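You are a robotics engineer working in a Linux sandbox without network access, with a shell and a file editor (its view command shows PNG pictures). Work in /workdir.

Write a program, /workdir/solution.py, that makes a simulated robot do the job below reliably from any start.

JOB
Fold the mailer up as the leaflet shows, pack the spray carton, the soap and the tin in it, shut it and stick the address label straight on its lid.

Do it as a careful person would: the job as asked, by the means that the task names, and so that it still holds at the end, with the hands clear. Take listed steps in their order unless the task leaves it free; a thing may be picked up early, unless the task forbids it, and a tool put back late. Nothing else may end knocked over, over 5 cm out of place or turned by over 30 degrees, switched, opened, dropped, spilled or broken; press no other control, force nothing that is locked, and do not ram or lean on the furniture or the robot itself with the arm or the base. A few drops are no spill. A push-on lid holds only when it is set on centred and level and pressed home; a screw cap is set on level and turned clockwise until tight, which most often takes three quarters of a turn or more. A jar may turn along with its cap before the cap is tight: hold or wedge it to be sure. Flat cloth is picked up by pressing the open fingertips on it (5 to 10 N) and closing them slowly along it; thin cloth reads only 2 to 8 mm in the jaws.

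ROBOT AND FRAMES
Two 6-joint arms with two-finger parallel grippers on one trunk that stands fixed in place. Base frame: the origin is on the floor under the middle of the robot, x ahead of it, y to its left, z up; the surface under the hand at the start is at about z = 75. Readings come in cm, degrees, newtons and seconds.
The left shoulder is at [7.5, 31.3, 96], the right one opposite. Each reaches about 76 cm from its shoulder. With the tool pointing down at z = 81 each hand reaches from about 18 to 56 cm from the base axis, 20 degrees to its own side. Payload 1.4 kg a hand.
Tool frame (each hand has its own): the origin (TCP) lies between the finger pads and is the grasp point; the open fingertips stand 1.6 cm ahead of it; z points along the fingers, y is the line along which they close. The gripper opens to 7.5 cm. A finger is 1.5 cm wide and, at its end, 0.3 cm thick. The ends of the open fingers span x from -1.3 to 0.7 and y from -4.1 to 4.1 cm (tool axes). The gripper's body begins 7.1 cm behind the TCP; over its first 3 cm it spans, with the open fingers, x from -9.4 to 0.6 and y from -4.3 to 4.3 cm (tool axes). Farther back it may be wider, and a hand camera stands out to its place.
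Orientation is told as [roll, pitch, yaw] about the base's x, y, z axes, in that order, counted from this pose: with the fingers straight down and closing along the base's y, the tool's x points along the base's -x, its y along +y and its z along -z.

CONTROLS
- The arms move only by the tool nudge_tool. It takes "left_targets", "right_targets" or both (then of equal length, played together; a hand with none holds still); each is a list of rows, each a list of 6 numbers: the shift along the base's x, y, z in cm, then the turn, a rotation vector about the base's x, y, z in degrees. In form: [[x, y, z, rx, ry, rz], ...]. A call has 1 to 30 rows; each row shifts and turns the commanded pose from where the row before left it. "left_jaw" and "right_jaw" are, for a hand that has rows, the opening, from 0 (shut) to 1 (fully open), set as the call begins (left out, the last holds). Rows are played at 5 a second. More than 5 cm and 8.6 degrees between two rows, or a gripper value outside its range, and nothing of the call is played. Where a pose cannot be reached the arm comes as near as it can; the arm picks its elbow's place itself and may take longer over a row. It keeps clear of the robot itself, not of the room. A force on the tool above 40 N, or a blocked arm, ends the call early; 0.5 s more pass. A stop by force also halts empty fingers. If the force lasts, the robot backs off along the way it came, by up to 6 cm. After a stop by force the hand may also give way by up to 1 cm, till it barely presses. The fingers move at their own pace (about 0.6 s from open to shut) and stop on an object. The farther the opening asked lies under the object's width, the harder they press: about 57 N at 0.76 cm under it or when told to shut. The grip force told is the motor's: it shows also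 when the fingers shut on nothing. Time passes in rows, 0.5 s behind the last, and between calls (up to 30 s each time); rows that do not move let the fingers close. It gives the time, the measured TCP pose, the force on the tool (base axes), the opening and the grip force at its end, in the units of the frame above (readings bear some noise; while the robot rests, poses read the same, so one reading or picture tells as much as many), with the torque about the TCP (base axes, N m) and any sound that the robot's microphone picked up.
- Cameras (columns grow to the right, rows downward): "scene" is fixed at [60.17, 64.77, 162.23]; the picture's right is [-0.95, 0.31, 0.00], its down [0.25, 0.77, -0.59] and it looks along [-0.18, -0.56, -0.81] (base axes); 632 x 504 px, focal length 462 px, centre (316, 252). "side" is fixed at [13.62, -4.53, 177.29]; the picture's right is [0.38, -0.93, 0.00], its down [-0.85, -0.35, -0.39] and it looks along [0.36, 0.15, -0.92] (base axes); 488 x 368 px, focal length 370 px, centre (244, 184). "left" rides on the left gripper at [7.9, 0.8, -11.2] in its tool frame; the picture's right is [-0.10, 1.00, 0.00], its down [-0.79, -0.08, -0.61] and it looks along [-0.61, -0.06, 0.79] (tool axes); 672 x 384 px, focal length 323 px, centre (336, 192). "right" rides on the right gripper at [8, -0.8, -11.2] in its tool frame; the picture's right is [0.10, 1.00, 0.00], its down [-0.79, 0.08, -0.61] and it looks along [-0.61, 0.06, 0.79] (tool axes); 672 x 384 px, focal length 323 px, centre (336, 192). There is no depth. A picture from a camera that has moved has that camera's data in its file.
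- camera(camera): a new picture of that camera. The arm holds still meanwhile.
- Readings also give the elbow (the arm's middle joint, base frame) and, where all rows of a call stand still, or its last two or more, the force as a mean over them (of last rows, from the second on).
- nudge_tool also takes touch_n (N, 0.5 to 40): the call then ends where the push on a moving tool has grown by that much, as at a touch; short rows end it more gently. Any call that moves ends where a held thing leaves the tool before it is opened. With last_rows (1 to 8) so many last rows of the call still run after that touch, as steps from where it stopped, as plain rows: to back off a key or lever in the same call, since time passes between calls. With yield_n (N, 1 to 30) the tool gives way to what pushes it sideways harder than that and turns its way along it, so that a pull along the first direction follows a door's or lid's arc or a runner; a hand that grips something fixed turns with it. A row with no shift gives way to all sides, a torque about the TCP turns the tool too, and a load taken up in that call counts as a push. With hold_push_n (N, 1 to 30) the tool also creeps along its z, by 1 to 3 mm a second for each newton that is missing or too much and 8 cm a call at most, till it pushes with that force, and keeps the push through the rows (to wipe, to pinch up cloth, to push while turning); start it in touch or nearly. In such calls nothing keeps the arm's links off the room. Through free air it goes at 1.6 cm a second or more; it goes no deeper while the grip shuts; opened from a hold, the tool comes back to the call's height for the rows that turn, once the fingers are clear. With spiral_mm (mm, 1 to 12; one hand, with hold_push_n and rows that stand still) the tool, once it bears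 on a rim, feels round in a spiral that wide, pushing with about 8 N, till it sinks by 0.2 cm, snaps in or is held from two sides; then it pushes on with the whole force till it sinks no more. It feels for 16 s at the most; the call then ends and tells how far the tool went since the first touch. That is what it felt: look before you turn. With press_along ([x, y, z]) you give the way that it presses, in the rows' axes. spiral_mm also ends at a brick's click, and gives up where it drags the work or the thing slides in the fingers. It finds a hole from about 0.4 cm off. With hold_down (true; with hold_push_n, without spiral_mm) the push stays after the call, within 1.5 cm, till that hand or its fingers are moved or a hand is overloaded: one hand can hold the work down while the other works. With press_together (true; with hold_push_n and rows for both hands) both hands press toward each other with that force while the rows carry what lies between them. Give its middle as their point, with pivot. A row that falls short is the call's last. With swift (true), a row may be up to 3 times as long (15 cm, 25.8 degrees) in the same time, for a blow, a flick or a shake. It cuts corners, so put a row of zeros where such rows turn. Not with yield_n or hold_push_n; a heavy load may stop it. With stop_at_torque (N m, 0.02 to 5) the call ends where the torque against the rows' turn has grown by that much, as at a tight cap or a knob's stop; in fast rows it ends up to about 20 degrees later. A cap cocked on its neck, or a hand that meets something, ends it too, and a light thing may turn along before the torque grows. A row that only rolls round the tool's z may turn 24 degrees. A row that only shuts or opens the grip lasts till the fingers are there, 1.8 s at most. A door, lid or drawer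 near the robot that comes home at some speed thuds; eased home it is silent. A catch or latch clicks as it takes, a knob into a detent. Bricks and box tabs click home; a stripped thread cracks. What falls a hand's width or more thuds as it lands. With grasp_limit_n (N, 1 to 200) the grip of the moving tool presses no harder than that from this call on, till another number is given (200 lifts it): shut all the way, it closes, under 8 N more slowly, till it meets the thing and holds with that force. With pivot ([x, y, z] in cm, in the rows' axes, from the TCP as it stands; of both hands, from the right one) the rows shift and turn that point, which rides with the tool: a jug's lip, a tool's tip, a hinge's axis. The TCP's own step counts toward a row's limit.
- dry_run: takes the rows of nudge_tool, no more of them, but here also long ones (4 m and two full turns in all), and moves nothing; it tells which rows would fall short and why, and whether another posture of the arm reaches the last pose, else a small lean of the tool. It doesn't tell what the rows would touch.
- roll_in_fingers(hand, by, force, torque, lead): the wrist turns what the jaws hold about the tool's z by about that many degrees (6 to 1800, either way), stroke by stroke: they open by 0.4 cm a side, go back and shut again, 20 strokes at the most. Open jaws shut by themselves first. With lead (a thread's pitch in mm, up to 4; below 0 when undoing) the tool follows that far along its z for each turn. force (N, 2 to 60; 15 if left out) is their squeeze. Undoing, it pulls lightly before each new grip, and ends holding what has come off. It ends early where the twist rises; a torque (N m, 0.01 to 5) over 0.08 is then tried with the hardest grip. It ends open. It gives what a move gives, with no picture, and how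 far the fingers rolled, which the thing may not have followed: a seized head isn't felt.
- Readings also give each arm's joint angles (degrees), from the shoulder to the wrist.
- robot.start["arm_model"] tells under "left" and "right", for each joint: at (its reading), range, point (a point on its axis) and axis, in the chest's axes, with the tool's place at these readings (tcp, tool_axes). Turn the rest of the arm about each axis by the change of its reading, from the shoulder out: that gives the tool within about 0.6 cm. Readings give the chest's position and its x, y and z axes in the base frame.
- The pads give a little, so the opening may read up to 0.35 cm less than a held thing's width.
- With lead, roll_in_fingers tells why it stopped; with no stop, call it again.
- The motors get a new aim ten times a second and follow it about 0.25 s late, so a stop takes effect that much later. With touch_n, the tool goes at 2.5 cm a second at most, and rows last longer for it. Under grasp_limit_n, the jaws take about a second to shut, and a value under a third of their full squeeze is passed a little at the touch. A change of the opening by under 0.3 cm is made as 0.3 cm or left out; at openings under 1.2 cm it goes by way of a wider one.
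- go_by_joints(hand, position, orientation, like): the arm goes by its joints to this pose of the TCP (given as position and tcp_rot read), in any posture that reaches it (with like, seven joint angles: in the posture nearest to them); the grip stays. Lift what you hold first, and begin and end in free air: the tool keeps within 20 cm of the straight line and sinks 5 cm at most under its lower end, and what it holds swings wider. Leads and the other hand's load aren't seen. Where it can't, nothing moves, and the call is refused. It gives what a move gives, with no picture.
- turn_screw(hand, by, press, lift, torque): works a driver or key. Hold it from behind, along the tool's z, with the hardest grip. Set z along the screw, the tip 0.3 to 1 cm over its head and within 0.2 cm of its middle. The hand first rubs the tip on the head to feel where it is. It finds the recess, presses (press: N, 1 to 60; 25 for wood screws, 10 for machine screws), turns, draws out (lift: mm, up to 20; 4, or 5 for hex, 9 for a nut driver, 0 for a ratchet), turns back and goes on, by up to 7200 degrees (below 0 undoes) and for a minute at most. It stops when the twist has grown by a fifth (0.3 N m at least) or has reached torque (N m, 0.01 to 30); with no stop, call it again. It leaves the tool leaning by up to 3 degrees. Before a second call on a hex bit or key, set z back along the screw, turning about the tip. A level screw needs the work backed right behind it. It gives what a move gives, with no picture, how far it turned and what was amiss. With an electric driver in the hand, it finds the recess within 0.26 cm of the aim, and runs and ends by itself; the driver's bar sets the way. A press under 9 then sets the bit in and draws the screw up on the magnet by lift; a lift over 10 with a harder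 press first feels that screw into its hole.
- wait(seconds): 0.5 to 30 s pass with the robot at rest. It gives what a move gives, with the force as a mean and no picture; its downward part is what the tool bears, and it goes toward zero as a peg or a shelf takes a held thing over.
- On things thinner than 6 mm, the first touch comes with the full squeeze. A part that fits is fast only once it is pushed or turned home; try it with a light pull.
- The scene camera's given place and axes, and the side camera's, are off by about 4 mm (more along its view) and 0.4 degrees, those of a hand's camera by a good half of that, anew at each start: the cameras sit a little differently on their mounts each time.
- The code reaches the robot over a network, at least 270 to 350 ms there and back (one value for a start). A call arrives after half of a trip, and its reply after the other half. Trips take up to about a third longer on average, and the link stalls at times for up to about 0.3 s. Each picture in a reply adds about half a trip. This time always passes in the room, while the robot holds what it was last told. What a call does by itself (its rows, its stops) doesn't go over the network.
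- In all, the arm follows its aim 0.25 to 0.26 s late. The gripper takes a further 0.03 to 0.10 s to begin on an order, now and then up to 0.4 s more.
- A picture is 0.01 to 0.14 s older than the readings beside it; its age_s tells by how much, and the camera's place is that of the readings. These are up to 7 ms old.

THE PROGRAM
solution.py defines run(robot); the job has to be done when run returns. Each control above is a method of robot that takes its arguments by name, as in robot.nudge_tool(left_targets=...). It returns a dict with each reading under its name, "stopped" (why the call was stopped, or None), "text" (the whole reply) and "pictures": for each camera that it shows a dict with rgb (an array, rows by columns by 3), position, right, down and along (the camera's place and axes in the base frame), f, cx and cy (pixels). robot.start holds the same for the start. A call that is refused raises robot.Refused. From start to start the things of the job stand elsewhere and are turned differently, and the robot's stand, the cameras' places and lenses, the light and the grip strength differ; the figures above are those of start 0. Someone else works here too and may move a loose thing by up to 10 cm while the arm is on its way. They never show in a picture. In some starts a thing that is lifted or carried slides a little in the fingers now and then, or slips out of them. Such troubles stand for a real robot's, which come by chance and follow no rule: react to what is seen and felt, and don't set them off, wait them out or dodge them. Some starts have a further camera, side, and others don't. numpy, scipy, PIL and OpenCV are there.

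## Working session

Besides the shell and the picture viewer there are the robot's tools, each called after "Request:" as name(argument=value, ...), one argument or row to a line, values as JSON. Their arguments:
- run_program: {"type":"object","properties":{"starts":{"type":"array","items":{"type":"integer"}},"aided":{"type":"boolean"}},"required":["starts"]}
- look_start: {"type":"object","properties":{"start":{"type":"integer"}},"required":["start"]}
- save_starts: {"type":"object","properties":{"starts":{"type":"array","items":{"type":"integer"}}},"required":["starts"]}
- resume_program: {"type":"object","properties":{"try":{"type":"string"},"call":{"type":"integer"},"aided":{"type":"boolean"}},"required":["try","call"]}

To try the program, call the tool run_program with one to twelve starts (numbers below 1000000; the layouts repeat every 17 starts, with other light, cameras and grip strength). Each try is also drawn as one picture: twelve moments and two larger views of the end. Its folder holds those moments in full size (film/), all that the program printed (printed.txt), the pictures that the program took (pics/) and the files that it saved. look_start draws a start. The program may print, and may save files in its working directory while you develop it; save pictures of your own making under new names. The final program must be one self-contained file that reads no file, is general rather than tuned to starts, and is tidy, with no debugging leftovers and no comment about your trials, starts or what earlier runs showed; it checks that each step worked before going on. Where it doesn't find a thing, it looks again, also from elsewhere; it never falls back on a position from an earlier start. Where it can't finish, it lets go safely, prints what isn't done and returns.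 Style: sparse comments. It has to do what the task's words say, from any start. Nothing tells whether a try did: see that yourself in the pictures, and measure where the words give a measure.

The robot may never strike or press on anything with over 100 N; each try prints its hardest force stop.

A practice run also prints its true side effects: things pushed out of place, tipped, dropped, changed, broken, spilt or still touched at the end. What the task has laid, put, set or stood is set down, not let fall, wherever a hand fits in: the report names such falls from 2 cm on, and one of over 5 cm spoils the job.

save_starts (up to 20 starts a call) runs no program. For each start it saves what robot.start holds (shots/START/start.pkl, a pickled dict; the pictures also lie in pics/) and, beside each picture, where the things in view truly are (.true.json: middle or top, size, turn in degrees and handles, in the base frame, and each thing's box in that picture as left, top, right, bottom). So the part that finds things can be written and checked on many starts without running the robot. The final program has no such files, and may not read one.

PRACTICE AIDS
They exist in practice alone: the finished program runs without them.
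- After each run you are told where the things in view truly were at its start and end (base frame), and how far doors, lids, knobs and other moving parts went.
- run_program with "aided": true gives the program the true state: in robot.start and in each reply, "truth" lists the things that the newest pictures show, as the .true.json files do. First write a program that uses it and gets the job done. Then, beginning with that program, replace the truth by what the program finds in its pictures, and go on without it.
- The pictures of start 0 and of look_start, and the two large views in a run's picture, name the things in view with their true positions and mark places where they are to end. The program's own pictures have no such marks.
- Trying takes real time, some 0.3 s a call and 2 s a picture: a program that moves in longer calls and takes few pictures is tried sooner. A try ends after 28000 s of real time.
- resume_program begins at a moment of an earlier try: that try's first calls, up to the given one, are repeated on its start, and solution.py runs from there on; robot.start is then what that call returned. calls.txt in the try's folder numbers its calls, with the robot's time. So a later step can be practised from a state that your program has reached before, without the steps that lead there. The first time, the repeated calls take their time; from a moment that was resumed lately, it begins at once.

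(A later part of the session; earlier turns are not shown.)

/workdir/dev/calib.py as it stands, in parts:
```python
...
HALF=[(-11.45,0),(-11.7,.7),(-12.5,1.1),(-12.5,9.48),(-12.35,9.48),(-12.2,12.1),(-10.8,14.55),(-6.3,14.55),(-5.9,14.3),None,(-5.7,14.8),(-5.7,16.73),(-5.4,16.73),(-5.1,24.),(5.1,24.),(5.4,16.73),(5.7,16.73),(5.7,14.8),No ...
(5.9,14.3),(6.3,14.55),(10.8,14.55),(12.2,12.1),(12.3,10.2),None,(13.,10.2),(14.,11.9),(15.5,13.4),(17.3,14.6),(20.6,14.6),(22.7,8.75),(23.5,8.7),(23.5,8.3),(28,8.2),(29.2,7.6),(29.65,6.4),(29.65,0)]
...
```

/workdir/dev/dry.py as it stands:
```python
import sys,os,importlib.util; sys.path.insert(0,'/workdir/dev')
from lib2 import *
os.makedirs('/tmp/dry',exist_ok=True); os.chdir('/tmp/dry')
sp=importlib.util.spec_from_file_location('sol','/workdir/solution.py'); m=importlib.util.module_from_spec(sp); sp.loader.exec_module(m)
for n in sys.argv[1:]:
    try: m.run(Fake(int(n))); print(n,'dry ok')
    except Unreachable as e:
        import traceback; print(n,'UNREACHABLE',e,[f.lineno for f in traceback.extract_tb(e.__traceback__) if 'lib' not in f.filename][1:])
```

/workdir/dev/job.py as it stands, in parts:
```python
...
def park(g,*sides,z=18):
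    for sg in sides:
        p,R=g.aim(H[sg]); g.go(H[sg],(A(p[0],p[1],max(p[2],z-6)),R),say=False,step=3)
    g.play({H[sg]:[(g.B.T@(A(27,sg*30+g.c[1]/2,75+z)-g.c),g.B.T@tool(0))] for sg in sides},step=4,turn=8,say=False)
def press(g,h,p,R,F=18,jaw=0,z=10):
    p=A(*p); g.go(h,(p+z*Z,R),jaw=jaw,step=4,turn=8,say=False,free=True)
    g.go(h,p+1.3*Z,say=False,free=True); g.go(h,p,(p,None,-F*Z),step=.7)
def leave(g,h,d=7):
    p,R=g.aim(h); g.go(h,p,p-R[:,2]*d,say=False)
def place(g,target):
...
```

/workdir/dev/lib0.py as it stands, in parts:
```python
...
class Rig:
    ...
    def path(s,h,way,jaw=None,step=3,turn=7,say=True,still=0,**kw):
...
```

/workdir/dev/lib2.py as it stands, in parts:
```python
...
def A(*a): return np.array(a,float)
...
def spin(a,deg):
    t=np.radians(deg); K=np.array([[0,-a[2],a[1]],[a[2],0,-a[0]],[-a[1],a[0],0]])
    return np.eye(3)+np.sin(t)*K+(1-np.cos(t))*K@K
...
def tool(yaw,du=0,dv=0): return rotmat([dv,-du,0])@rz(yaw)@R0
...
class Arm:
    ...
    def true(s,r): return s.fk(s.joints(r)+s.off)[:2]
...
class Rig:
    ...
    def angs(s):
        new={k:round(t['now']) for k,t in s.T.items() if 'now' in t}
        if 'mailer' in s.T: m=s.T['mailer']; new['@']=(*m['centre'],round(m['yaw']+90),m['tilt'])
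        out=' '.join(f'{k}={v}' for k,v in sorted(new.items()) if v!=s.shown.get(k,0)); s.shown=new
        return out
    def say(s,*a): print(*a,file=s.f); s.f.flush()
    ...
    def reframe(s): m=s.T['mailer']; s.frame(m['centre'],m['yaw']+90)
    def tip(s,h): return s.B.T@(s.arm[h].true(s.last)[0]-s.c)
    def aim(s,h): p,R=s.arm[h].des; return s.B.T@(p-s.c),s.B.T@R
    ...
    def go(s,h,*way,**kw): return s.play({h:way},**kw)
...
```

Request:
run_program(
  starts=[3,16],
  aided=true,
)

```text
start 3: the program ran to its end; ended at 559 s after 261 calls; force stops 0; side effects: none; picture: runs/024_start3/film.png
truly, at the start (base frame, cm): mailer middle [40.2, 9.3, 75.1], turned -89.0 degrees; spray carton middle [42.0, 47.9, 75.9], turned -149.0 degrees; mailer inside top [40.6, 9.3, 75.3], turned -89.0 degrees; soap middle [31.4, -19.2, 75.8], turned 57.0 degrees; tin middle [29.3, 31.5, 75.8], turned 24.0 degrees; address label middle [54.8, -23.6, 82.5], turned -67.0 degrees; mailer left front ear middle [30.9, 21.1, 75.1], turned to -0.0 degrees (shut 90.0, open 0.0); mailer right front ear middle [31.5, -2.9, 75.1], turned to -0.0 degrees (shut 90.0, open 0.0); mailer left outer wall middle [39.9, 22.6, 75.1], turned to -0.0 degrees (shut 90.0, open 0.0); mailer left wall top middle [39.8, 26.3, 75.1], turned to 0.0 degrees (shut 90.0, open 0.0); mailer left inner wall middle [39.7, 30.1, 75.1], turned to 0.0 degrees (shut 90.0, open 0.0); mailer front wall middle [31.1, 9.1, 75.1], turned to 0.0 degrees (shut 90.0, open 0.0); mailer right wall top middle [40.6, -7.8, 75.1], turned to 0.0 degrees (shut 90.0, open 0.0); mailer right outer wall middle [40.5, -4.0, 75.1], turned to -0.0 degrees (shut 90.0, open 0.0); mailer right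 inner wall middle [40.6, -11.5, 75.1], turned to 0.0 degrees (shut 90.0, open 0.0); mailer left back ear middle [48.9, 21.5, 75.1], turned to 0.0 degrees (shut 90.0, open 0.0)
truly, at the end (base frame, cm): mailer middle [37.0, 0.1, 75.2], turned -88.0 degrees; spray carton middle [42.0, 47.9, 75.9], turned -149.0 degrees; mailer inside top [37.4, 0.1, 75.3], turned -88.0 degrees; soap middle [28.4, -22.0, 75.8], turned 32.0 degrees; tin middle [29.3, 31.5, 75.8], turned 24.0 degrees; address label middle [54.8, -23.6, 82.5], turned -67.0 degrees; mailer right inner wall middle [37.7, -20.7, 75.2], turned to 0.9 degrees (shut 90.0, open 0.0); mailer right wall top middle [37.6, -17.0, 75.2], turned to -0.8 degrees (shut 90.0, open 0.0); mailer right outer wall middle [37.5, -13.2, 75.2], turned to 0.1 degrees (shut 90.0, open 0.0); mailer right front ear middle [28.5, -12.3, 75.2], turned to 0.2 degrees (shut 90.0, open 0.0); mailer right back ear middle [46.4, -11.6, 75.3], turned to 2.5 degrees (shut 90.0, open 0.0); mailer right lid wing middle [55.4, -10.5, 75.2], turned to 0.4 degrees (shut 90.0, open 0.0); label feeder middle [58.7, -21.9, 78.7], turned -67.0 degrees; mailer front wall middle [27.9, -0.3, 75.2], turned to 0.0 degrees (shut 90.0, open 0.0); mailer back wall middle [46.1, 0.4, 75.2], turned to -0.0 degrees (shut 90.0, open 0.0); mailer left inner wall middle [36.2, 20.9, 75.2], turned to 0.5 degrees (shut 90.0, open 0.0)
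truly, parts that move: mailer left front ear turns from 90 (shut) to 0 (open) degrees: -0 at the start, -0 to 0.2 on the way, 0.2 at the end; mailer right front ear turns from 90 (shut) to 0 (open) degrees: -0 at the start, -0 to 0.2 on the way, 0.2 at the end; mailer left outer wall turns from 90 (shut) to 0 (open) degrees: -0 at the start, -0.1 to 0.1 on the way, -0 at the end; mailer left wall top turns from 90 (shut) to 0 (open) degrees: 0 at the start, -0.6 to 1 on the way, 0.1 at the end; mailer left inner wall turns from 90 (shut) to 0 (open) degrees: 0 at the start, 0 to 14.3 on the way, 0.5 at the end; mailer front wall turns from 90 (shut) to 0 (open) degrees: 0 at the start, 0 to 0.1 on the way, 0 at the end; mailer right wall top turns from 90 (shut) to 0 (open) degrees: 0 at the start, -0.9 to 1 on the way, -0.8 at the end; mailer right outer wall turns from 90 (shut) to 0 (open) degrees: -0 at the start, -0.1 to 0.3 on the way, 0.1 at the end

start 16: the program ran to its end; ended at 570 s after 261 calls; force stops 3, the hardest at 40 N; side effects: none; picture: runs/024_start16/film.png
truly, at the start (base frame, cm): mailer middle [36.9, 9.1, 75.1], turned -91.0 degrees; spray carton middle [30.1, 49.3, 75.9], turned 126.0 degrees; mailer inside top [37.3, 9.0, 75.3], turned -91.0 degrees; soap middle [45.5, -19.0, 75.8], turned -72.0 degrees; tin middle [46.0, 37.8, 75.8], turned 163.0 degrees; address label middle [56.8, -15.0, 82.5], turned -106.0 degrees; mailer right front ear middle [27.9, -2.9, 75.1], turned to -0.0 degrees (shut 90.0, open 0.0); mailer right outer wall middle [36.8, -4.2, 75.1], turned to -0.0 degrees (shut 90.0, open 0.0); mailer right wall top middle [36.8, -8.0, 75.1], turned to 0.0 degrees (shut 90.0, open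 0.0); mailer right inner wall middle [36.7, -11.8, 75.1], turned to 0.0 degrees (shut 90.0, open 0.0); mailer front wall middle [27.9, 9.1, 75.1], turned to 0.0 degrees (shut 90.0, open 0.0); mailer left front ear middle [28.1, 21.1, 75.1], turned to -0.0 degrees (shut 90.0, open 0.0); mailer right back ear middle [45.8, -3.0, 75.1], turned to 0.0 degrees (shut 90.0, open 0.0); mailer left wall top middle [37.1, 26.1, 75.1], turned to 0.0 degrees (shut 90.0, open 0.0); mailer left outer wall middle [37.0, 22.4, 75.1], turned to -0.0 degrees (shut 90.0, open 0.0); mailer left inner wall middle [37.1, 29.9, 75.1], turned to 0.0 degrees (shut 90.0, open 0.0)
truly, at the end (base frame, cm): mailer middle [38.2, 8.7, 75.2], turned -87.0 degrees; spray carton middle [30.1, 49.3, 75.9], turned 126.0 degrees; mailer inside top [38.6, 8.8, 75.3], turned -87.0 degrees; soap middle [47.3, -18.5, 75.8], turned -78.0 degrees; tin middle [46.0, 37.8, 75.8], turned 163.0 degrees; address label middle [52.4, -11.3, 75.0], turned -97.0 degrees; mailer right inner wall middle [39.3, -12.0, 75.2], turned to 0.3 degrees (shut 90.0, open 0.0); mailer right wall top middle [39.1, -8.3, 75.2], turned to -0.3 degrees (shut 90.0, open 0.0); mailer right outer wall middle [38.9, -4.5, 75.2], turned to 0.0 degrees (shut 90.0, open 0.0); mailer right front ear middle [29.9, -3.7, 75.2], turned to 0.3 degrees (shut 90.0, open 0.0); mailer right back ear middle [47.8, -2.8, 75.4], turned to 5.1 degrees (shut 90.0, open 0.0); mailer right lid wing middle [56.8, -1.6, 75.2], turned to 0.5 degrees (shut 90.0, open 0.0); mailer left inner wall middle [37.2, 29.5, 75.2], turned to 1.3 degrees (shut 90.0, open 0.0); mailer front wall middle [29.2, 8.3, 75.2], turned to 0.1 degrees (shut 90.0, open 0.0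); mailer left front ear middle [28.7, 20.3, 75.2], turned to 0.1 degrees (shut 90.0, open 0.0); mailer back wall middle [47.4, 9.2, 75.2], turned to -0.0 degrees (shut 90.0, open 0.0)
truly, parts that move: mailer right front ear turns from 90 (shut) to 0 (open) degrees: -0 at the start, -0 to 0.4 on the way, 0.3 at the end; mailer right outer wall turns from 90 (shut) to 0 (open) degrees: -0 at the start, -0.1 to 0.4 on the way, 0 at the end; mailer right wall top turns from 90 (shut) to 0 (open) degrees: 0 at the start, -0.9 to 0.3 on the way, -0.3 at the end; mailer right inner wall turns from 90 (shut) to 0 (open) degrees: 0 at the start, -0.1 to 2.3 on the way, 0.3 at the end; mailer front wall turns from 90 (shut) to 0 (open) degrees: 0 at the start, 0 to 14.1 on the way, 0.1 at the end; mailer left front ear turns from 90 (shut) to 0 (open) degrees: -0 at the start, -0 to 0.1 on the way, 0.1 at the end; mailer right back ear turns from 90 (shut) to 0 (open) degrees: 0 at the start, 0 to 19.7 on the way, 5.1 at the end; mailer left wall top turns from 90 (shut) to 0 (open) degrees: 0 at the start, -0.8 to 4.7 on the way, -0.4 at the end
```

```bash
cd /workdir; for d in $(ls -dt runs/*|head -2); do echo $d; grep -E '^T|!!|unre' $d/o.txt | cut -c1-110; done
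```

```text
runs/024_start16
   !! 16 ['stopped in row 8 (left hand): the force on the tool passed its limit at 40 N (the readings are from
T lbe 0 -5 5.0 22 2 6.72 6.34 5.85 1 [-0.4  0.4 -0.3] [ 1. -1.  0.]
T lbe 10 -9 5.0 22 6 6.72 5.71 5.65 1 [-0.5  1.  -0.2] [-2.  5. 23.]
T lbe 20 -9 5.0 14 6 6.72 5.54 5.06 1 [-0.6  1.  -0.1] [-3.  4. 16.]
T lbe 0 -9 8.0 22 2 6.72 5.69 5.63 1 [-0.7  1.  -0.3] [-3.  4. 22.]
T lbe 10 -5 8.0 22 6 6.72 5.72 5.65 1 [-0.8  0.6 -0.3] [-2.  3. 23.]
T lbe 20 -9 8.0 22 2 6.72 5.56 5.47 1 [-0.9  1.2 -0.4] [-1.  4. 24.]
T lbe 0 -5 13.0 14 2 6.72 6.05 4.9 0 [-0.7  0.5 -0.1] [-4.  5. 13.]
T lbe 10 -9 13.0 14 2 6.72 5.62 4.9 0 [-0.5  1.  -0.1] [-2.  4. 14.]
T lbe 20 -5 13.0 14 2 6.72 5.67 4.9 0 [-0.8  0.6 -0.1] [-5.  5. 17.]
T rbe 0 -9 5.0 14 6 6.72 4.61 2.79 0 [-0.2 -0.7 -0. ] [-3. -0.  9.]
T rbe 10 -9 5.0 22 6 6.72 4.32 1.94 0 [-0.4 -0.8 -0.1] [-2. -1. 18.]
T rbe 20 -5 5.0 14 6 6.72 3.74 1.33 0 [-0.4  0.1  0. ] [-3. -1. 11.]
T rbe 0 -5 8.0 14 6 6.72 5.94 4.43 0 [-0.3  0.2 -0.1] [-3. -2. 14.]
T rbe 10 -5 8.0 22 6 6.72 5.87 5.8 1 [-0.4  0.1 -0.2] [-1. -4. 22.]
T rbe 20 -5 8.0 22 6 6.72 5.36 5.31 1 [-0.4  0.2 -0.1] [-2. -4. 23.]
T rbe 0 -9 13.0 14 6 6.72 5.36 4.97 1 [-0.5 -0.8 -0. ] [-4. -4. 15.]
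T rbe 10 -9 13.0 14 6 6.72 5.44 4.09 0 [-0.6 -0.8  0. ] [-4. -4. 14.]
T rbe 20 -5 13.0 14 2 6.72 6.26 4.7 0 [-0.5  0.5  0. ] [-5. -4. 15.]
T fw 0 -9 5.0 14 6 7.5 6.43 6.43 0 [-0.8  0.4 -0.1] [-6.  1. 14.]
T fw 10 -5 5.0 14 6 7.5 6.91 5.44 0 [-1.5  0.5 -0.1] [-5.  0. 14.]
T fw 20 -9 5.0 22 6 7.5 7.29 5.63 0 [-1.6  1.  -0.2] [-4. -1. 20.]
T fw 0 -5 8.0 14 2 7.5 6.61 6.35 1 [-1.3  0.4 -0.2] [-6.  0. 14.]
T fw 10 -9 8.0 22 6 7.5 7.22 5.81 0 [-1.6  0.6 -0.2] [-2. -3. 20.]
T fw 20 -5 8.0 14 6 7.5 7.02 5.18 0 [-1.5  0.6 -0. ] [-3. -0. 14.]
T fw 0 -9 13.0 22 2 7.5 6.73 6.66 1 [-1.2  0.3 -0.2] [-6. -0. 21.]
T fw 10 -5 13.0 14 6 7.5 6.21 6.07 0 [-1.5  0.5 -0.1] [-6. -1. 14.]
   !! 161 ['stopped in row 2 (left hand): the force on the tool passed its limit at 40 N (the readings are fro
T fw 20 -5 13.0 22 6 7.5 7.09 7.04 1 [-1.6  0.8 -0.3] [-7. -1. 27.]
T li 0 -5 5.0 22 6 7.5 7.04 6.97 1 [-0.3  0.6 -0.2] [-1.  4. 21.]
T li 10 -5 5.0 14 2 7.5 6.93 6.89 1 [-0.6  0.6 -0.1] [-1.  3. 14.]
T li 20 -9 5.0 22 6 7.5 6.68 6.62 1 [-1.1  1.  -0.5] [-2.  5. 25.]
T li 0 -5 8.0 14 6 7.5 7.02 6.98 1 [-0.3  0.5 -0.2] [-2.  4. 12.]
T li 10 -5 8.0 14 2 7.5 7.0 6.7 1 [-0.7  0.6 -0.1] [-1.  3. 14.]
T li 20 -9 8.0 22 6 7.5 6.55 6.46 1 [-1.1  1.1 -0.4] [-2.  4. 26.]
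T li 0 -9 13.0 22 2 7.5 6.89 6.8 1 [-0.2  0.7 -0.2] [-2.  4. 21.]
T li 10 -5 13.0 22 6 7.5 6.79 6.73 1 [-0.5  0.8 -0.2] [-1.  4. 22.]
   !! 210 ['stopped in row 3 (left hand): the force on the tool passed its limit at 40 N (the readings are fro
T li 20 -5 13.0 22 2 7.5 6.8 6.98 1 [-1.1  1.2 -0.4] [-2.  5. 28.]
T ri 0 -9 5.0 14 6 7.5 5.8 4.12 0 [-0.3 -0.8 -0. ] [-2. -2. 10.]
T ri 10 -5 5.0 22 2 7.5 6.8 4.99 0 [-0.5  0.2 -0.1] [ 1. -1. 20.]
T ri 20 -5 5.0 22 6 7.5 5.44 2.56 0 [-0.5 -0.1 -0. ] [-0.  1. 20.]
T ri 0 -9 8.0 22 6 7.5 6.5 5.08 0 [-0.5 -0.7 -0.2] [-4. -2. 20.]
T ri 10 -5 8.0 14 6 7.5 5.22 2.23 0 [-0.3 -0.   0. ] [-3. -2. 12.]
T ri 20 -5 8.0 22 6 7.5 5.17 2.9 0 [-0.6 -0.1 -0.1] [-2.  1. 22.]
T ri 0 -5 13.0 22 2 7.5 6.79 3.83 0 [-0.4  0.3 -0.2] [ 1.  2. 20.]
T ri 10 -9 13.0 22 2 7.5 5.29 1.37 0 [-0.7 -0.7 -0.1] [-2.  0. 21.]
T ri 20 -9 13.0 14 2 7.5 5.44 0.58 0 [-0.7 -0.6  0.1] [ 1.  2. 10.]
runs/024_start3
T lbe 0 -9 5.0 14 6 6.72 5.39 4.73 0 [-0.2  0.5 -0.1] [-4.  6. 15.]
T lbe 10 -9 5.0 14 6 6.72 5.39 4.84 1 [-0.4  1.1 -0.2] [-4.  6. 16.]
T lbe 20 -9 5.0 14 2 6.72 5.63 4.87 0 [-0.9  1.2 -0.3] [-2.  6. 17.]
T lbe 0 -5 8.0 22 2 6.72 5.86 5.57 1 [-0.6  0.9 -0.2] [-0.  4. 24.]
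T lbe 10 -5 8.0 22 6 6.72 6.03 5.8 1 [-0.5  1.2 -0.3] [-2.  7. 24.]
T lbe 20 -5 8.0 22 6 6.72 5.77 5.25 1 [-0.8  1.2 -0.4] [-2.  7. 26.]
T lbe 0 -9 13.0 22 6 6.72 5.6 5.51 1 [-0.7  1.3 -0.2] [-2.  6. 23.]
T lbe 10 -5 13.0 22 2 6.72 5.48 4.99 1 [-0.6  1.1 -0.3] [-2.  6. 24.]
T lbe 20 -9 13.0 22 2 6.72 5.54 5.1 1 [-0.8  1.3 -0.4] [-2.  7. 25.]
T rbe 0 -5 5.0 14 2 6.72 5.39 5.02 1 [ 0.5 -0.7 -0.1] [ 4. -1. 14.]
T rbe 10 -5 5.0 14 6 6.72 5.28 5.22 1 [-0.5 -0.8 -0.2] [-4. -4. 14.]
T rbe 20 -5 5.0 22 6 6.72 6.47 4.99 0 [-0.7 -1.  -0.2] [-0. -3. 23.]
T rbe 0 -9 8.0 14 2 6.72 4.26 0.0 0 [-0.6 -1.9  0.2] [-6. -2. 13.]
T rbe 10 -5 8.0 22 2 6.72 6.18 3.51 0 [-0.2 -1.1 -0.3] [-1. -3. 21.]
T rbe 20 -5 8.0 14 6 6.72 5.28 5.02 1 [-0.3 -1.1  0.1] [-3. -5. 18.]
T rbe 0 -5 13.0 14 6 6.72 4.55 4.26 0 [-0.7 -1.6  0.2] [-5. -4. 15.]
T rbe 10 -5 13.0 22 2 6.72 5.48 4.84 0 [-0.2 -1.2 -0.3] [-2. -4. 22.]
T rbe 20 -5 13.0 14 6 6.72 5.51 4.96 1 [-0.5 -1.1  0.1] [-4. -4. 19.]
T fw 0 -5 5.0 22 6 7.5 7.25 5.68 0 [-1.4  0.2  0. ] [-2. -1. 20.]
T fw 10 -5 5.0 14 6 7.5 6.9 5.42 0 [-1.3  0.4 -0.1] [-2.  1. 14.]
T fw 20 -9 5.0 14 2 7.5 6.21 2.99 0 [-1.7  0.9 -0.1] [-3.  2. 15.]
T fw 0 -9 8.0 22 6 7.5 7.25 5.71 0 [-1.5  0.6  0.1] [-5.  1. 22.]
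T fw 10 -5 8.0 22 2 7.5 6.93 3.68 0 [-1.6  0.8 -0.1] [-3.  1. 23.]
T fw 20 -9 8.0 22 6 7.5 6.87 4.87 0 [-1.8  1.1 -0.5] [-3.  0. 25.]
T fw 0 -9 13.0 14 6 7.5 5.89 3.45 0 [-1.6  0.7  0.1] [-4.  2. 14.]
T fw 10 -9 13.0 14 2 7.5 5.92 2.81 0 [-1.5  0.5 -0. ] [-1.  0. 11.]
T fw 20 -5 13.0 22 6 7.5 6.21 3.39 0 [-1.4  1.  -0.5] [-2.  1. 22.]
T li 0 -5 5.0 22 6 7.5 6.9 6.38 1 [-0.3  1.  -0.2] [-3.  7. 24.]
T li 10 -5 5.0 14 6 7.5 6.9 4.76 0 [-0.6  1.3 -0.2] [-0.  2. 12.]
T li 20 -9 5.0 22 6 7.5 7.28 5.74 0 [-1.1  1.5 -0.4] [ 0.  4. 22.]
T li 0 -5 8.0 14 6 7.5 6.35 6.35 1 [-0.4  0.9 -0.1] [-3.  7. 16.]
T li 10 -9 8.0 22 2 7.5 6.73 6.64 1 [-0.8  1.1 -0.3] [-1.  6. 25.]
T li 20 -5 8.0 22 2 7.5 6.76 6.5 1 [-1.   1.3 -0.5] [-1.  8. 26.]
T li 0 -9 13.0 14 2 7.5 6.32 6.21 1 [-0.3  0.7 -0.2] [-1.  6. 17.]
T li 10 -9 13.0 14 6 7.5 6.03 5.65 0 [-0.6  1.  -0.2] [ 0.  5. 16.]
T li 20 -5 13.0 14 6 7.5 6.26 5.94 0 [-0.9  1.3 -0.3] [-2.  8. 17.]
T ri 0 -9 5.0 14 6 7.5 6.38 6.32 1 [-0.3 -0.4 -0.3] [-2. -4. 11.]
T ri 10 -9 5.0 22 6 7.5 7.28 6.18 0 [-0.5 -0.9 -0.2] [-2. -2. 21.]
T ri 20 -9 5.0 14 6 7.5 7.28 5.51 0 [-0.5 -1.   0.1] [-3. -4. 18.]
T ri 0 -5 8.0 22 6 7.5 6.58 6.35 1 [-0.2 -0.2 -0.4] [-0. -5. 18.]
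T ri 10 -9 8.0 22 2 7.5 7.25 4.38 0 [-0.5 -1.  -0.2] [-1. -2. 19.]
T ri 20 -5 8.0 22 6 7.5 6.99 5.48 0 [-0.8 -1.1 -0.2] [-1. -3. 25.]
T ri 0 -9 13.0 22 6 7.5 6.58 6.5 1 [-0.1 -0.5 -0.4] [-1. -4. 20.]
T ri 10 -9 13.0 14 2 7.5 6.32 6.18 1 [-0.4 -0.9 -0.1] [ 0. -4. 15.]
T ri 20 -5 13.0 22 6 7.5 6.61 6.15 1 [-0.9 -1.  -0.1] [-0. -5. 25.]
```

```bash
cd /workdir; cat > dev/lay.py <<'E'
import json,glob,numpy as np,cv2,sys
sys.path.insert(0,'/workdir/dev')
from calib import HALF
def things(n):
    T={}
    for f in glob.glob(f'/workdir/shots/{n}/pics/*.true.json'):
        for t in json.load(open(f))['things']: T[t['name']]=t
    return T
if __name__=='__main__':
    ims=[]
    for n in range(17):
        T=things(n); im=np.full((300,420,3),255,np.uint8)
        P=lambda p:(int(230-p[1]*3.4),int(300-p[0]*3.4))
        def box(c,sz,yaw,col):
            a=np.radians(yaw); R=np.array([[np.cos(a),-np.sin(a)],[np.sin(a),np.cos(a)]])
            cv2.polylines(im,[np.array([P(np.array(c[:2])+R@(np.array(s)*sz[:2]/2)) for s in((1,1),(1,-1),(-1,-1),(-1,1))])],True,col,2)
        for k in range(0,90,10): cv2.line(im,P((k,70)),P((k,-60)),(230,230,230))
        for k in range(-50,70,10): cv2.line(im,P((0,k)),P((90,k)),(230,230,230) if k else (150,150,150))
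        m=T['mailer']; a=np.radians(m['yaw']+90); R=np.array([[np.cos(a),-np.sin(a)],[np.sin(a),np.cos(a)]])
        H=np.array(HALF); O=np.vstack([H,H[::-1]*[1,-1]])
        cv2.polylines(im,[np.array([P(np.array(m['centre'][:2])+R@p) for p in O])],True,(120,120,0),1)
        for k,col in(('spray carton',(0,0,0)),('soap',(200,0,200)),('tin',(0,160,220)),('address label',(0,0,255)),('label feeder',(255,0,0))):
            if k in T: box(T[k]['centre'],np.array(T[k]['size']),T[k]['yaw'],col)
        for k in T:
            if 'leaf' in k: box(T[k]['centre'],np.array(T[k]['size']),T[k]['yaw'],(0,150,0))
        for s in(30,-30): cv2.circle(im,P((6,s)),4,(0,0,0),-1)
        cv2.putText(im,str(n),(5,20),0,.7,(0,0,0),2); ims.append(im)
        l=T.get('address label'); print(n,m['centre'][:2],m['yaw']+90,l and (l['centre'][:2],l['yaw']),T.get('label feeder',{}).get('size'))
    ims+=[ims[0]*0]*3
    cv2.imwrite('/tmp/m.png',np.vstack([np.hstack(ims[i:i+4]) for i in range(0,20,4)]))
E
python3 dev/lay.py
```

```text
Traceback (most recent call last):
  File "/workdir/dev/lay.py", line 20, in <module>
    H=np.array(HALF); O=np.vstack([H,H[::-1]*[1,-1]])
ValueError: setting an array element with a sequence. The requested array has an inhomogeneous shape after 1 dimensions. The detected shape was (37,) + inhomogeneous part.
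```

View /tmp/m.png

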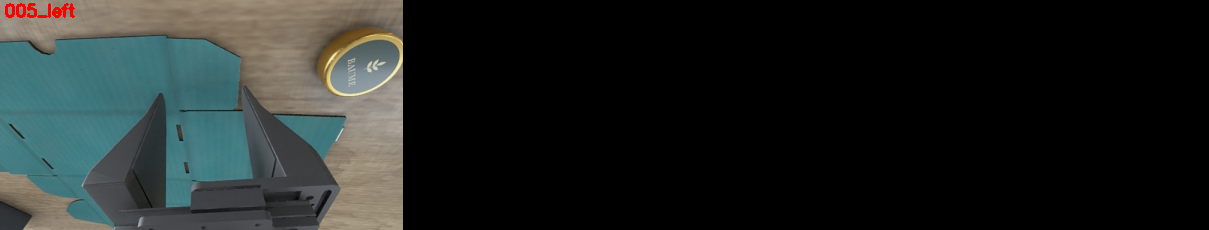

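```bash
cd /workdir; cat dev/calib.py; sed -i 's/H=np.array(HALF)/H=np.array([p for p in HALF if p])/' dev/lay.py; python3 dev/lay.py
```

```text
import sys; sys.path.insert(0,'/workdir/dev')
from rect import *; from kin import *
from scipy.optimize import least_squares
from scipy import ndimage as ndi
HALF=[(-11.45,0),(-11.7,.7),(-12.5,1.1),(-12.5,9.48),(-12.35,9.48),(-12.2,12.1),(-10.8,14.55),(-6.3,14.55),(-5.9,14.3),None,(-5.7,14.8),(-5.7,16.73),(-5.4,16.73),(-5.1,24.),(5.1,24.),(5.4,16.73),(5.7,16.73),(5.7,14.8),None,
(5.9,14.3),(6.3,14.55),(10.8,14.55),(12.2,12.1),(12.3,10.2),None,(13.,10.2),(14.,11.9),(15.5,13.4),(17.3,14.6),(20.6,14.6),(22.7,8.75),(23.5,8.7),(23.5,8.3),(28,8.2),(29.2,7.6),(29.65,6.4),(29.65,0)]
def samples(H=HALF,ds=.4):
    P=[];N=[];I=[]
    for i,(a,b) in enumerate(zip(H[:-1],H[1:])):
        if a is None or b is None: continue
        a=np.array(a);b=np.array(b);L=np.linalg.norm(b-a)
        if L<1: continue
        n=int(L/ds); t=(b-a)/L
        for k in range(n):
            p=a+(b-a)*(k+.5)/n
            for sg in(1,-1): P.append([p[0],sg*p[1]]);N.append([-t[1],sg*t[0]]);I.append((i,(k+.5)/n))
    return np.array(P),np.array(N),np.array(I)
def tealness(rgb):
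    f=rgb.astype(np.float32); return ((f[...,1]+f[...,2])/2-f[...,0])
def moved(pic,x):
    Q=Rot.from_rotvec(x[3:]).as_matrix(); p=dict(pic)
    p['position']=np.array(pic['position'])+x[:3]
    for k in('right','down','along'): p[k]=Q@np.array(pic[k])
    return p
def world(P,c,ang,z):
    a=np.radians(ang); return np.c_[c[0]+P[:,0]*np.cos(a)-P[:,1]*np.sin(a),c[1]+P[:,0]*np.sin(a)+P[:,1]*np.cos(a),np.full(len(P),z)]
def fitcam(pic,c,ang,H=HALF,x=None):
    P,N,I=samples(H); X=world(P,c,ang,75.3); Xn=world(P+.05*N,c,ang,75.3)
    T=cv2.GaussianBlur(tealness(pic['rgb']),(0,0),.8); h,w=T.shape
    lev=np.median(T[T>35]) if (T>35).any() else 60
    ranges=(35,25,15,8,4,3,3) if x is None else (4,3,3)
    x=np.zeros(6) if x is None else x
    for rng in ranges:
        cam=moved(pic,x); a=proj(cam,X); b=proj(cam,Xn)
        t=proj(cam,world(P+.05*N[:,::-1]*[1,-1],c,ang,75.3))-a; n=t[:,::-1]*[1,-1]; n/=np.linalg.norm(n,axis=1)[:,None]; n*=np.sign(((b-a)*n).sum(1))[:,None]
        ok=(a[:,0]>3)&(a[:,0]<w-3)&(a[:,1]>3)&(a[:,1]<h-3)&((X-cam['position'])@cam['along']>2)
        s=np.arange(-rng-2,rng+2.01,.5)
        q=a[:,None]+s[None,:,None]*n[:,None]-.5
        v=ndi.map_coordinates(T,[q[...,1],q[...,0]],order=1,mode='nearest')
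        gr=v[:,:-4]-v[:,4:]; k=(gr*(1-.4*np.abs(s[2:-2])/rng)).argmax(1); ii=np.arange(len(k))
        ok&=gr[ii,k]>.35*lev
        kk=np.clip(k,1,gr.shape[1]-2); y0,y1,y2=gr[ii,kk-1],gr[ii,kk],gr[ii,kk+1]
        off=s[2:-2][kk]+.25*np.clip((y0-y2)/np.minimum(y0-2*y1+y2,-1e-3),-2,2)
        tgt=a+off[:,None]*n
        f=lambda x:np.r_[((proj(moved(pic,x),X[ok])-tgt[ok])*n[ok]).sum(1),x[:3]*.3,x[3:]*5]
        x=least_squares(f,x,loss='cauchy',f_scale=max(.5,rng/5)).x
    r=f(x)[:-6]; scale=((b-a)*n).sum(1)/.05
    return x,np.median(np.abs(r)),(np.abs(r)<1.5).sum(),I[ok],-r/scale[ok]
if __name__=='__main__':
    out=[]
    for s in(8,16):
        L=pickle.load(open(f'/workdir/runs/004_start{s}/log.pkl','rb')); m=truth(s)['mailer']
        c=m['centre'];ang=m['yaw']+90
        S=np.zeros((49*25,54*25,3));W=np.zeros((49*25,54*25,1))
        for e in L:
            if 'cam' not in e: continue
            x,med,n,I,r=fitcam(e['pic'],c,ang)
            print(e['cam'],np.round(x[:3],2),np.round(np.degrees(x[3:]),1),round(med,2),n)
            out.append(dict(s=s,e={k:v for k,v in e.items() if k!='pic'},x=x,med=med,n=n,I=I,r=r))
        pickle.dump(out,open('/tmp/cal.pkl','wb'))
    I=np.vstack([o['I'] for o in out]); r=np.concatenate([o['r'] for o in out])
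    for i in np.unique(I[:,0]):
        k=I[:,0]==i; print(HALF[int(i)],HALF[int(i)+1],[round(float(np.median(r[k&(I[:,1]>=a)&(I[:,1]<a+.34)])),2) for a in(0,.33,.66)])
0 [40.9, 7.9] 7.0 ([61.0, -28.2], -57.0) None
1 [45.6, -1.1] 25.0 ([53.0, -43.1], -59.0) None
2 [38.0, 6.1] -11.0 ([57.0, -27.7], -73.0) None
3 [40.2, 9.3] 1.0 ([54.8, -23.6], -67.0) None
4 [32.6, 6.7] -3.0 ([48.5, -22.6], -122.0) None
5 [28.8, 15.5] -24.0 ([35.7, -27.0], -96.0) [12.0, 11.8, 7.5]
6 [27.8, 7.2] 2.0 ([43.6, -26.1], -72.0) None
7 [36.8, 10.4] 5.0 ([44.9, -27.3], -75.0) None
8 [35.7, 1.1] -4.0 ([53.4, -26.9], -92.0) None
9 [29.5, 8.0] 10.0 ([39.6, -25.0], -122.0) None
10 [29.0, 2.5] -22.0 ([36.8, -28.7], -71.0) None
11 [29.4, 13.2] -23.0 ([37.8, -31.2], -90.0) None
12 [28.2, 0.6] 15.0 ([35.2, -30.3], -102.0) None
13 [43.5, -3.3] -6.0 ([61.2, -37.2], -86.0) None
14 [37.9, 2.0] -22.0 ([54.1, -31.6], -74.0) None
15 [40.2, -4.7] -35.0 ([63.5, -32.9], -96.0) None
16 [36.9, 9.1] -1.0 ([56.8, -15.0], -106.0) None
```

View /tmp/m.png

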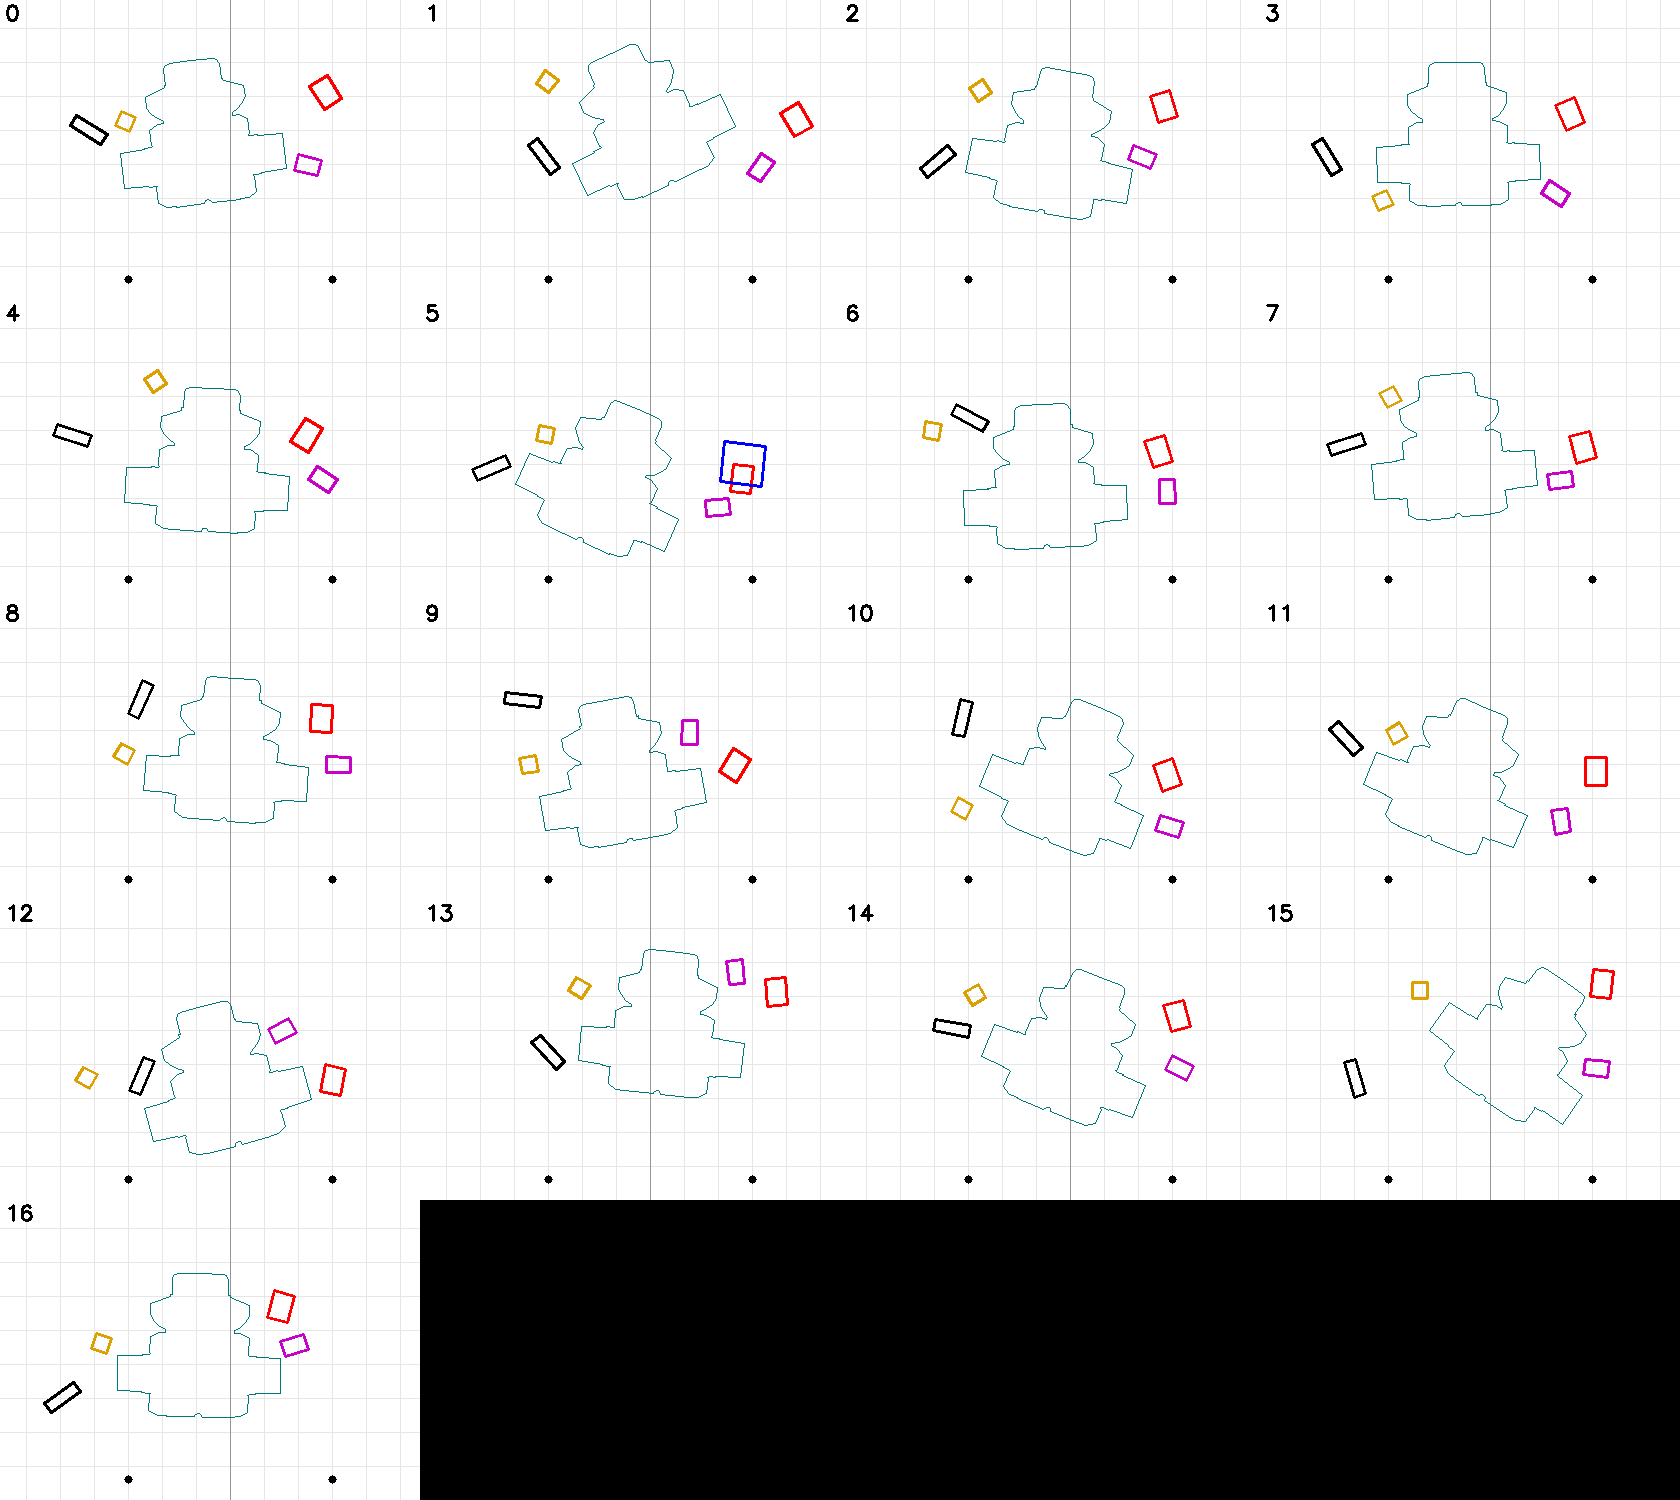

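```bash
cd /workdir; cat > solution.py <<'E'
import sys; sys.path.insert(0,'/workdir/dev')
from job import *
PAN={'lbe':('left',(9,9.48),(0,1),5.12,((9,-3,.3),tool(0,20,30))),'rbe':('right',(9,-9.48),(0,-1),5.12,((9,3,.3),tool(0,20,-30))),'fw':('left',(-5.64,6),(-1,0),6.86,((3.2,-3,.3),tool(0,10,30)))}
def trial(g,name,lean,tilt,P,dn,step,first):
    h,hinge,d,L,_=PAN[name]; g.reframe(); gap=5
    hinge=A(*hinge,0); d=A(*d,0); ax=np.cross(d,Z); edge=hinge+d*L
    R=spin(ax,-tilt)@(tool(-90,0,-lean) if name=='fw' else tool(0,lean)); w=spin(ax,-tilt)@d*gap/2
    at=lambda o,z,f=O:(edge+d*o+z*Z-w,R,f)
    if first: g.go(h,at(1,9),jaw=gap,free=True,say=False,step=4,turn=8)
    g.go(h,at(1,1.2),jaw=gap,free=True,say=False)
    g.go(h,at(1,0,-dn*Z),at(0,0,-dn*Z-dn*d),at(0,0,-dn*Z-P*d),step=.5,still=1,say=False); e0=g.tip(h)-g.aim(h)[0]
    g.go(h,at(0,0,-P*d),at(-.1,1.1,-P*d+Z),step=step,say=False); e=g.tip(h)-g.aim(h)[0]; f=g.B.T@g.last[h+'_wrist_force']
    g.say('T',name,lean,tilt,P,dn,step,np.round([e0@d,e0[2],e@d,e[2],f@d,f[2]],1),int(e@d-e0@d>-.8),g.angs())
    g.go(h,at(0,1.1),at(1.5,1.2),say=False)
def run(robot):
    g=Rig(robot); g.reframe(); park(g,1,-1); place(g,(37,6))
    for name in PAN:
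        park(g,1,-1); g.reframe(); o='right' if PAN[name][0]=='left' else 'left'
        press(g,o,*PAN[name][4],20)
        for i in range(8):
            try: trial(g,name,[0,15][i%2],[5,11][i//2%2],[6,10][i//4],[3,6][(i+i//2+i//4)%2],.3,i==0)
            except Unreachable as e: g.say('unreach',name,i,str(e)[:100])
        leave(g,o)
E
AT=37,6 python3 dev/dry.py 3; grep unreach /tmp/dry/o.txt | head
```

```text
3 dry ok
```

Request:
run_program(
  starts=[3,16],
  aided=true,
)

```text
start 3: the program ran to its end; ended at 256 s after 128 calls; force stops 0; side effects: none; picture: runs/025_start3/film.png
truly, at the start (base frame, cm): mailer middle [40.2, 9.3, 75.1], turned -89.0 degrees; spray carton middle [42.0, 47.9, 75.9], turned -149.0 degrees; mailer inside top [40.6, 9.3, 75.3], turned -89.0 degrees; soap middle [31.4, -19.2, 75.8], turned 57.0 degrees; tin middle [29.3, 31.5, 75.8], turned 24.0 degrees; address label middle [54.8, -23.6, 82.5], turned -67.0 degrees; mailer left front ear middle [30.9, 21.1, 75.1], turned to -0.0 degrees (shut 90.0, open 0.0); mailer right front ear middle [31.5, -2.9, 75.1], turned to -0.0 degrees (shut 90.0, open 0.0); mailer left outer wall middle [39.9, 22.6, 75.1], turned to -0.0 degrees (shut 90.0, open 0.0); mailer left wall top middle [39.8, 26.3, 75.1], turned to 0.0 degrees (shut 90.0, open 0.0); mailer left inner wall middle [39.7, 30.1, 75.1], turned to 0.0 degrees (shut 90.0, open 0.0); mailer front wall middle [31.1, 9.1, 75.1], turned to 0.0 degrees (shut 90.0, open 0.0); mailer right wall top middle [40.6, -7.8, 75.1], turned to 0.0 degrees (shut 90.0, open 0.0); mailer right outer wall middle [40.5, -4.0, 75.1], turned to -0.0 degrees (shut 90.0, open 0.0); mailer right inner wall middle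 [40.6, -11.5, 75.1], turned to 0.0 degrees (shut 90.0, open 0.0); mailer left back ear middle [48.9, 21.5, 75.1], turned to 0.0 degrees (shut 90.0, open 0.0)
truly, at the end (base frame, cm): mailer middle [39.6, 7.3, 75.1], turned -96.0 degrees; spray carton middle [42.0, 47.9, 75.9], turned -149.0 degrees; mailer inside top [40.0, 7.3, 75.3], turned -96.0 degrees; soap middle [31.0, -19.7, 75.8], turned 56.0 degrees; tin middle [29.3, 31.5, 75.8], turned 24.0 degrees; address label middle [54.8, -23.6, 82.5], turned -67.0 degrees; mailer front wall middle [30.6, 8.2, 75.2], turned to 0.0 degrees (shut 90.0, open 0.0); mailer left front ear middle [31.9, 20.1, 75.2], turned to 0.3 degrees (shut 90.0, open 0.0); mailer right outer wall middle [38.3, -5.9, 75.2], turned to 0.5 degrees (shut 90.0, open 0.0); mailer right back ear middle [47.4, -5.1, 76.5], turned to 33.6 degrees (shut 90.0, open 0.0); mailer right wall top middle [37.9, -9.7, 75.2], turned to 0.1 degrees (shut 90.0, open 0.0); mailer back wall middle [48.7, 6.4, 75.2], turned to 0.0 degrees (shut 90.0, open 0.0); mailer right front ear middle [29.5, -3.8, 75.2], turned to 0.0 degrees (shut 90.0, open 0.0); mailer right inner wall middle [37.6, -13.4, 75.2], turned to 0.0 degrees (shut 90.0, open 0.0); mailer left outer wall middle [40.9, 20.5, 75.2], turned to 0.5 degrees (shut 90.0, open 0.0); mailer left wall top middle [41.3, 24.3, 75.2], turned to -0.1 degrees (shut 90.0, open 0.0)
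truly, parts that move: mailer left front ear turns from 90 (shut) to 0 (open) degrees: -0 at the start, -0 to 0.3 on the way, 0.3 at the end; mailer right front ear turns from 90 (shut) to 0 (open) degrees: -0 at the start, -0 to -0 on the way, 0 at the end; mailer left outer wall turns from 90 (shut) to 0 (open) degrees: -0 at the start, -0 to 0.6 on the way, 0.5 at the end; mailer left wall top turns from 90 (shut) to 0 (open) degrees: 0 at the start, -0.1 to 0.2 on the way, -0.1 at the end; mailer left inner wall turns from 90 (shut) to 0 (open) degrees: 0 at the start, 0 to 0 on the way, -0 at the end; mailer front wall turns from 90 (shut) to 0 (open) degrees: 0 at the start, 0 to 0.5 on the way, 0 at the end; mailer right wall top turns from 90 (shut) to 0 (open) degrees: 0 at the start, 0 to 0.3 on the way, 0.1 at the end; mailer right outer wall turns from 90 (shut) to 0 (open) degrees: -0 at the start, -0 to 0.5 on the way, 0.5 at the end

start 16: the program ran to its end; ended at 260 s after 128 calls; force stops 0; side effects: none; picture: runs/025_start16/film.png
truly, at the start (base frame, cm): mailer middle [36.9, 9.1, 75.1], turned -91.0 degrees; spray carton middle [30.1, 49.3, 75.9], turned 126.0 degrees; mailer inside top [37.3, 9.0, 75.3], turned -91.0 degrees; soap middle [45.5, -19.0, 75.8], turned -72.0 degrees; tin middle [46.0, 37.8, 75.8], turned 163.0 degrees; address label middle [56.8, -15.0, 82.5], turned -106.0 degrees; mailer right front ear middle [27.9, -2.9, 75.1], turned to -0.0 degrees (shut 90.0, open 0.0); mailer right outer wall middle [36.8, -4.2, 75.1], turned to -0.0 degrees (shut 90.0, open 0.0); mailer right wall top middle [36.8, -8.0, 75.1], turned to 0.0 degrees (shut 90.0, open 0.0); mailer right inner wall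 middle [36.7, -11.8, 75.1], turned to 0.0 degrees (shut 90.0, open 0.0); mailer front wall middle [27.9, 9.1, 75.1], turned to 0.0 degrees (shut 90.0, open 0.0); mailer left front ear middle [28.1, 21.1, 75.1], turned to -0.0 degrees (shut 90.0, open 0.0); mailer right back ear middle [45.8, -3.0, 75.1], turned to 0.0 degrees (shut 90.0, open 0.0); mailer left wall top middle [37.1, 26.1, 75.1], turned to 0.0 degrees (shut 90.0, open 0.0); mailer left outer wall middle [37.0, 22.4, 75.1], turned to -0.0 degrees (shut 90.0, open 0.0); mailer left inner wall middle [37.1, 29.9, 75.1], turned to 0.0 degrees (shut 90.0, open 0.0)
truly, at the end (base frame, cm): mailer middle [38.7, 7.6, 75.1], turned -96.0 degrees; spray carton middle [30.1, 49.3, 75.9], turned 126.0 degrees; mailer inside top [39.1, 7.5, 75.3], turned -96.0 degrees; soap middle [45.8, -19.5, 75.8], turned -67.0 degrees; tin middle [46.0, 37.8, 75.8], turned 163.0 degrees; address label middle [49.8, -14.1, 76.0], turned -87.0 degrees; mailer left front ear middle [30.9, 20.4, 75.2], turned to 0.0 degrees (shut 90.0, open 0.0); mailer front wall middle [29.6, 8.4, 75.2], turned to 0.1 degrees (shut 90.0, open 0.0); mailer right outer wall middle [37.4, -5.7, 75.2], turned to 0.2 degrees (shut 90.0, open 0.0); mailer right back ear middle [46.5, -4.8, 76.6], turned to 35.8 degrees (shut 90.0, open 0.0); mailer right wall top middle [37.0, -9.4, 75.2], turned to 0.0 degrees (shut 90.0, open 0.0); mailer right front ear middle [28.6, -3.5, 75.2], turned to 0.0 degrees (shut 90.0, open 0.0); mailer back wall middle [47.7, 6.7, 75.2], turned to 0.0 degrees (shut 90.0, open 0.0); mailer left outer wall middle [40.0, 20.8, 75.2], turned to 0.2 degrees (shut 90.0, open 0.0); mailer right inner wall middle [36.6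, -13.2, 75.2], turned to -0.1 degrees (shut 90.0, open 0.0); mailer left wall top middle [40.3, 24.6, 75.2], turned to 0.1 degrees (shut 90.0, open 0.0)
truly, parts that move: mailer right front ear turns from 90 (shut) to 0 (open) degrees: -0 at the start, -0 to -0 on the way, 0 at the end; mailer right outer wall turns from 90 (shut) to 0 (open) degrees: -0 at the start, -0 to 0.2 on the way, 0.2 at the end; mailer right wall top turns from 90 (shut) to 0 (open) degrees: 0 at the start, 0 to 0.2 on the way, 0 at the end; mailer right inner wall turns from 90 (shut) to 0 (open) degrees: 0 at the start, -0.1 to 0 on the way, -0.1 at the end; mailer front wall turns from 90 (shut) to 0 (open) degrees: 0 at the start, 0 to 10.6 on the way, 0.1 at the end; mailer left front ear turns from 90 (shut) to 0 (open) degrees: -0 at the start, -0 to -0 on the way, 0 at the end; mailer right back ear turns from 90 (shut) to 0 (open) degrees: 0 at the start, 0 to 74.2 on the way, 35.8 at the end; mailer left wall top turns from 90 (shut) to 0 (open) degrees: 0 at the start, 0 to 0.2 on the way, 0.1 at the end
```

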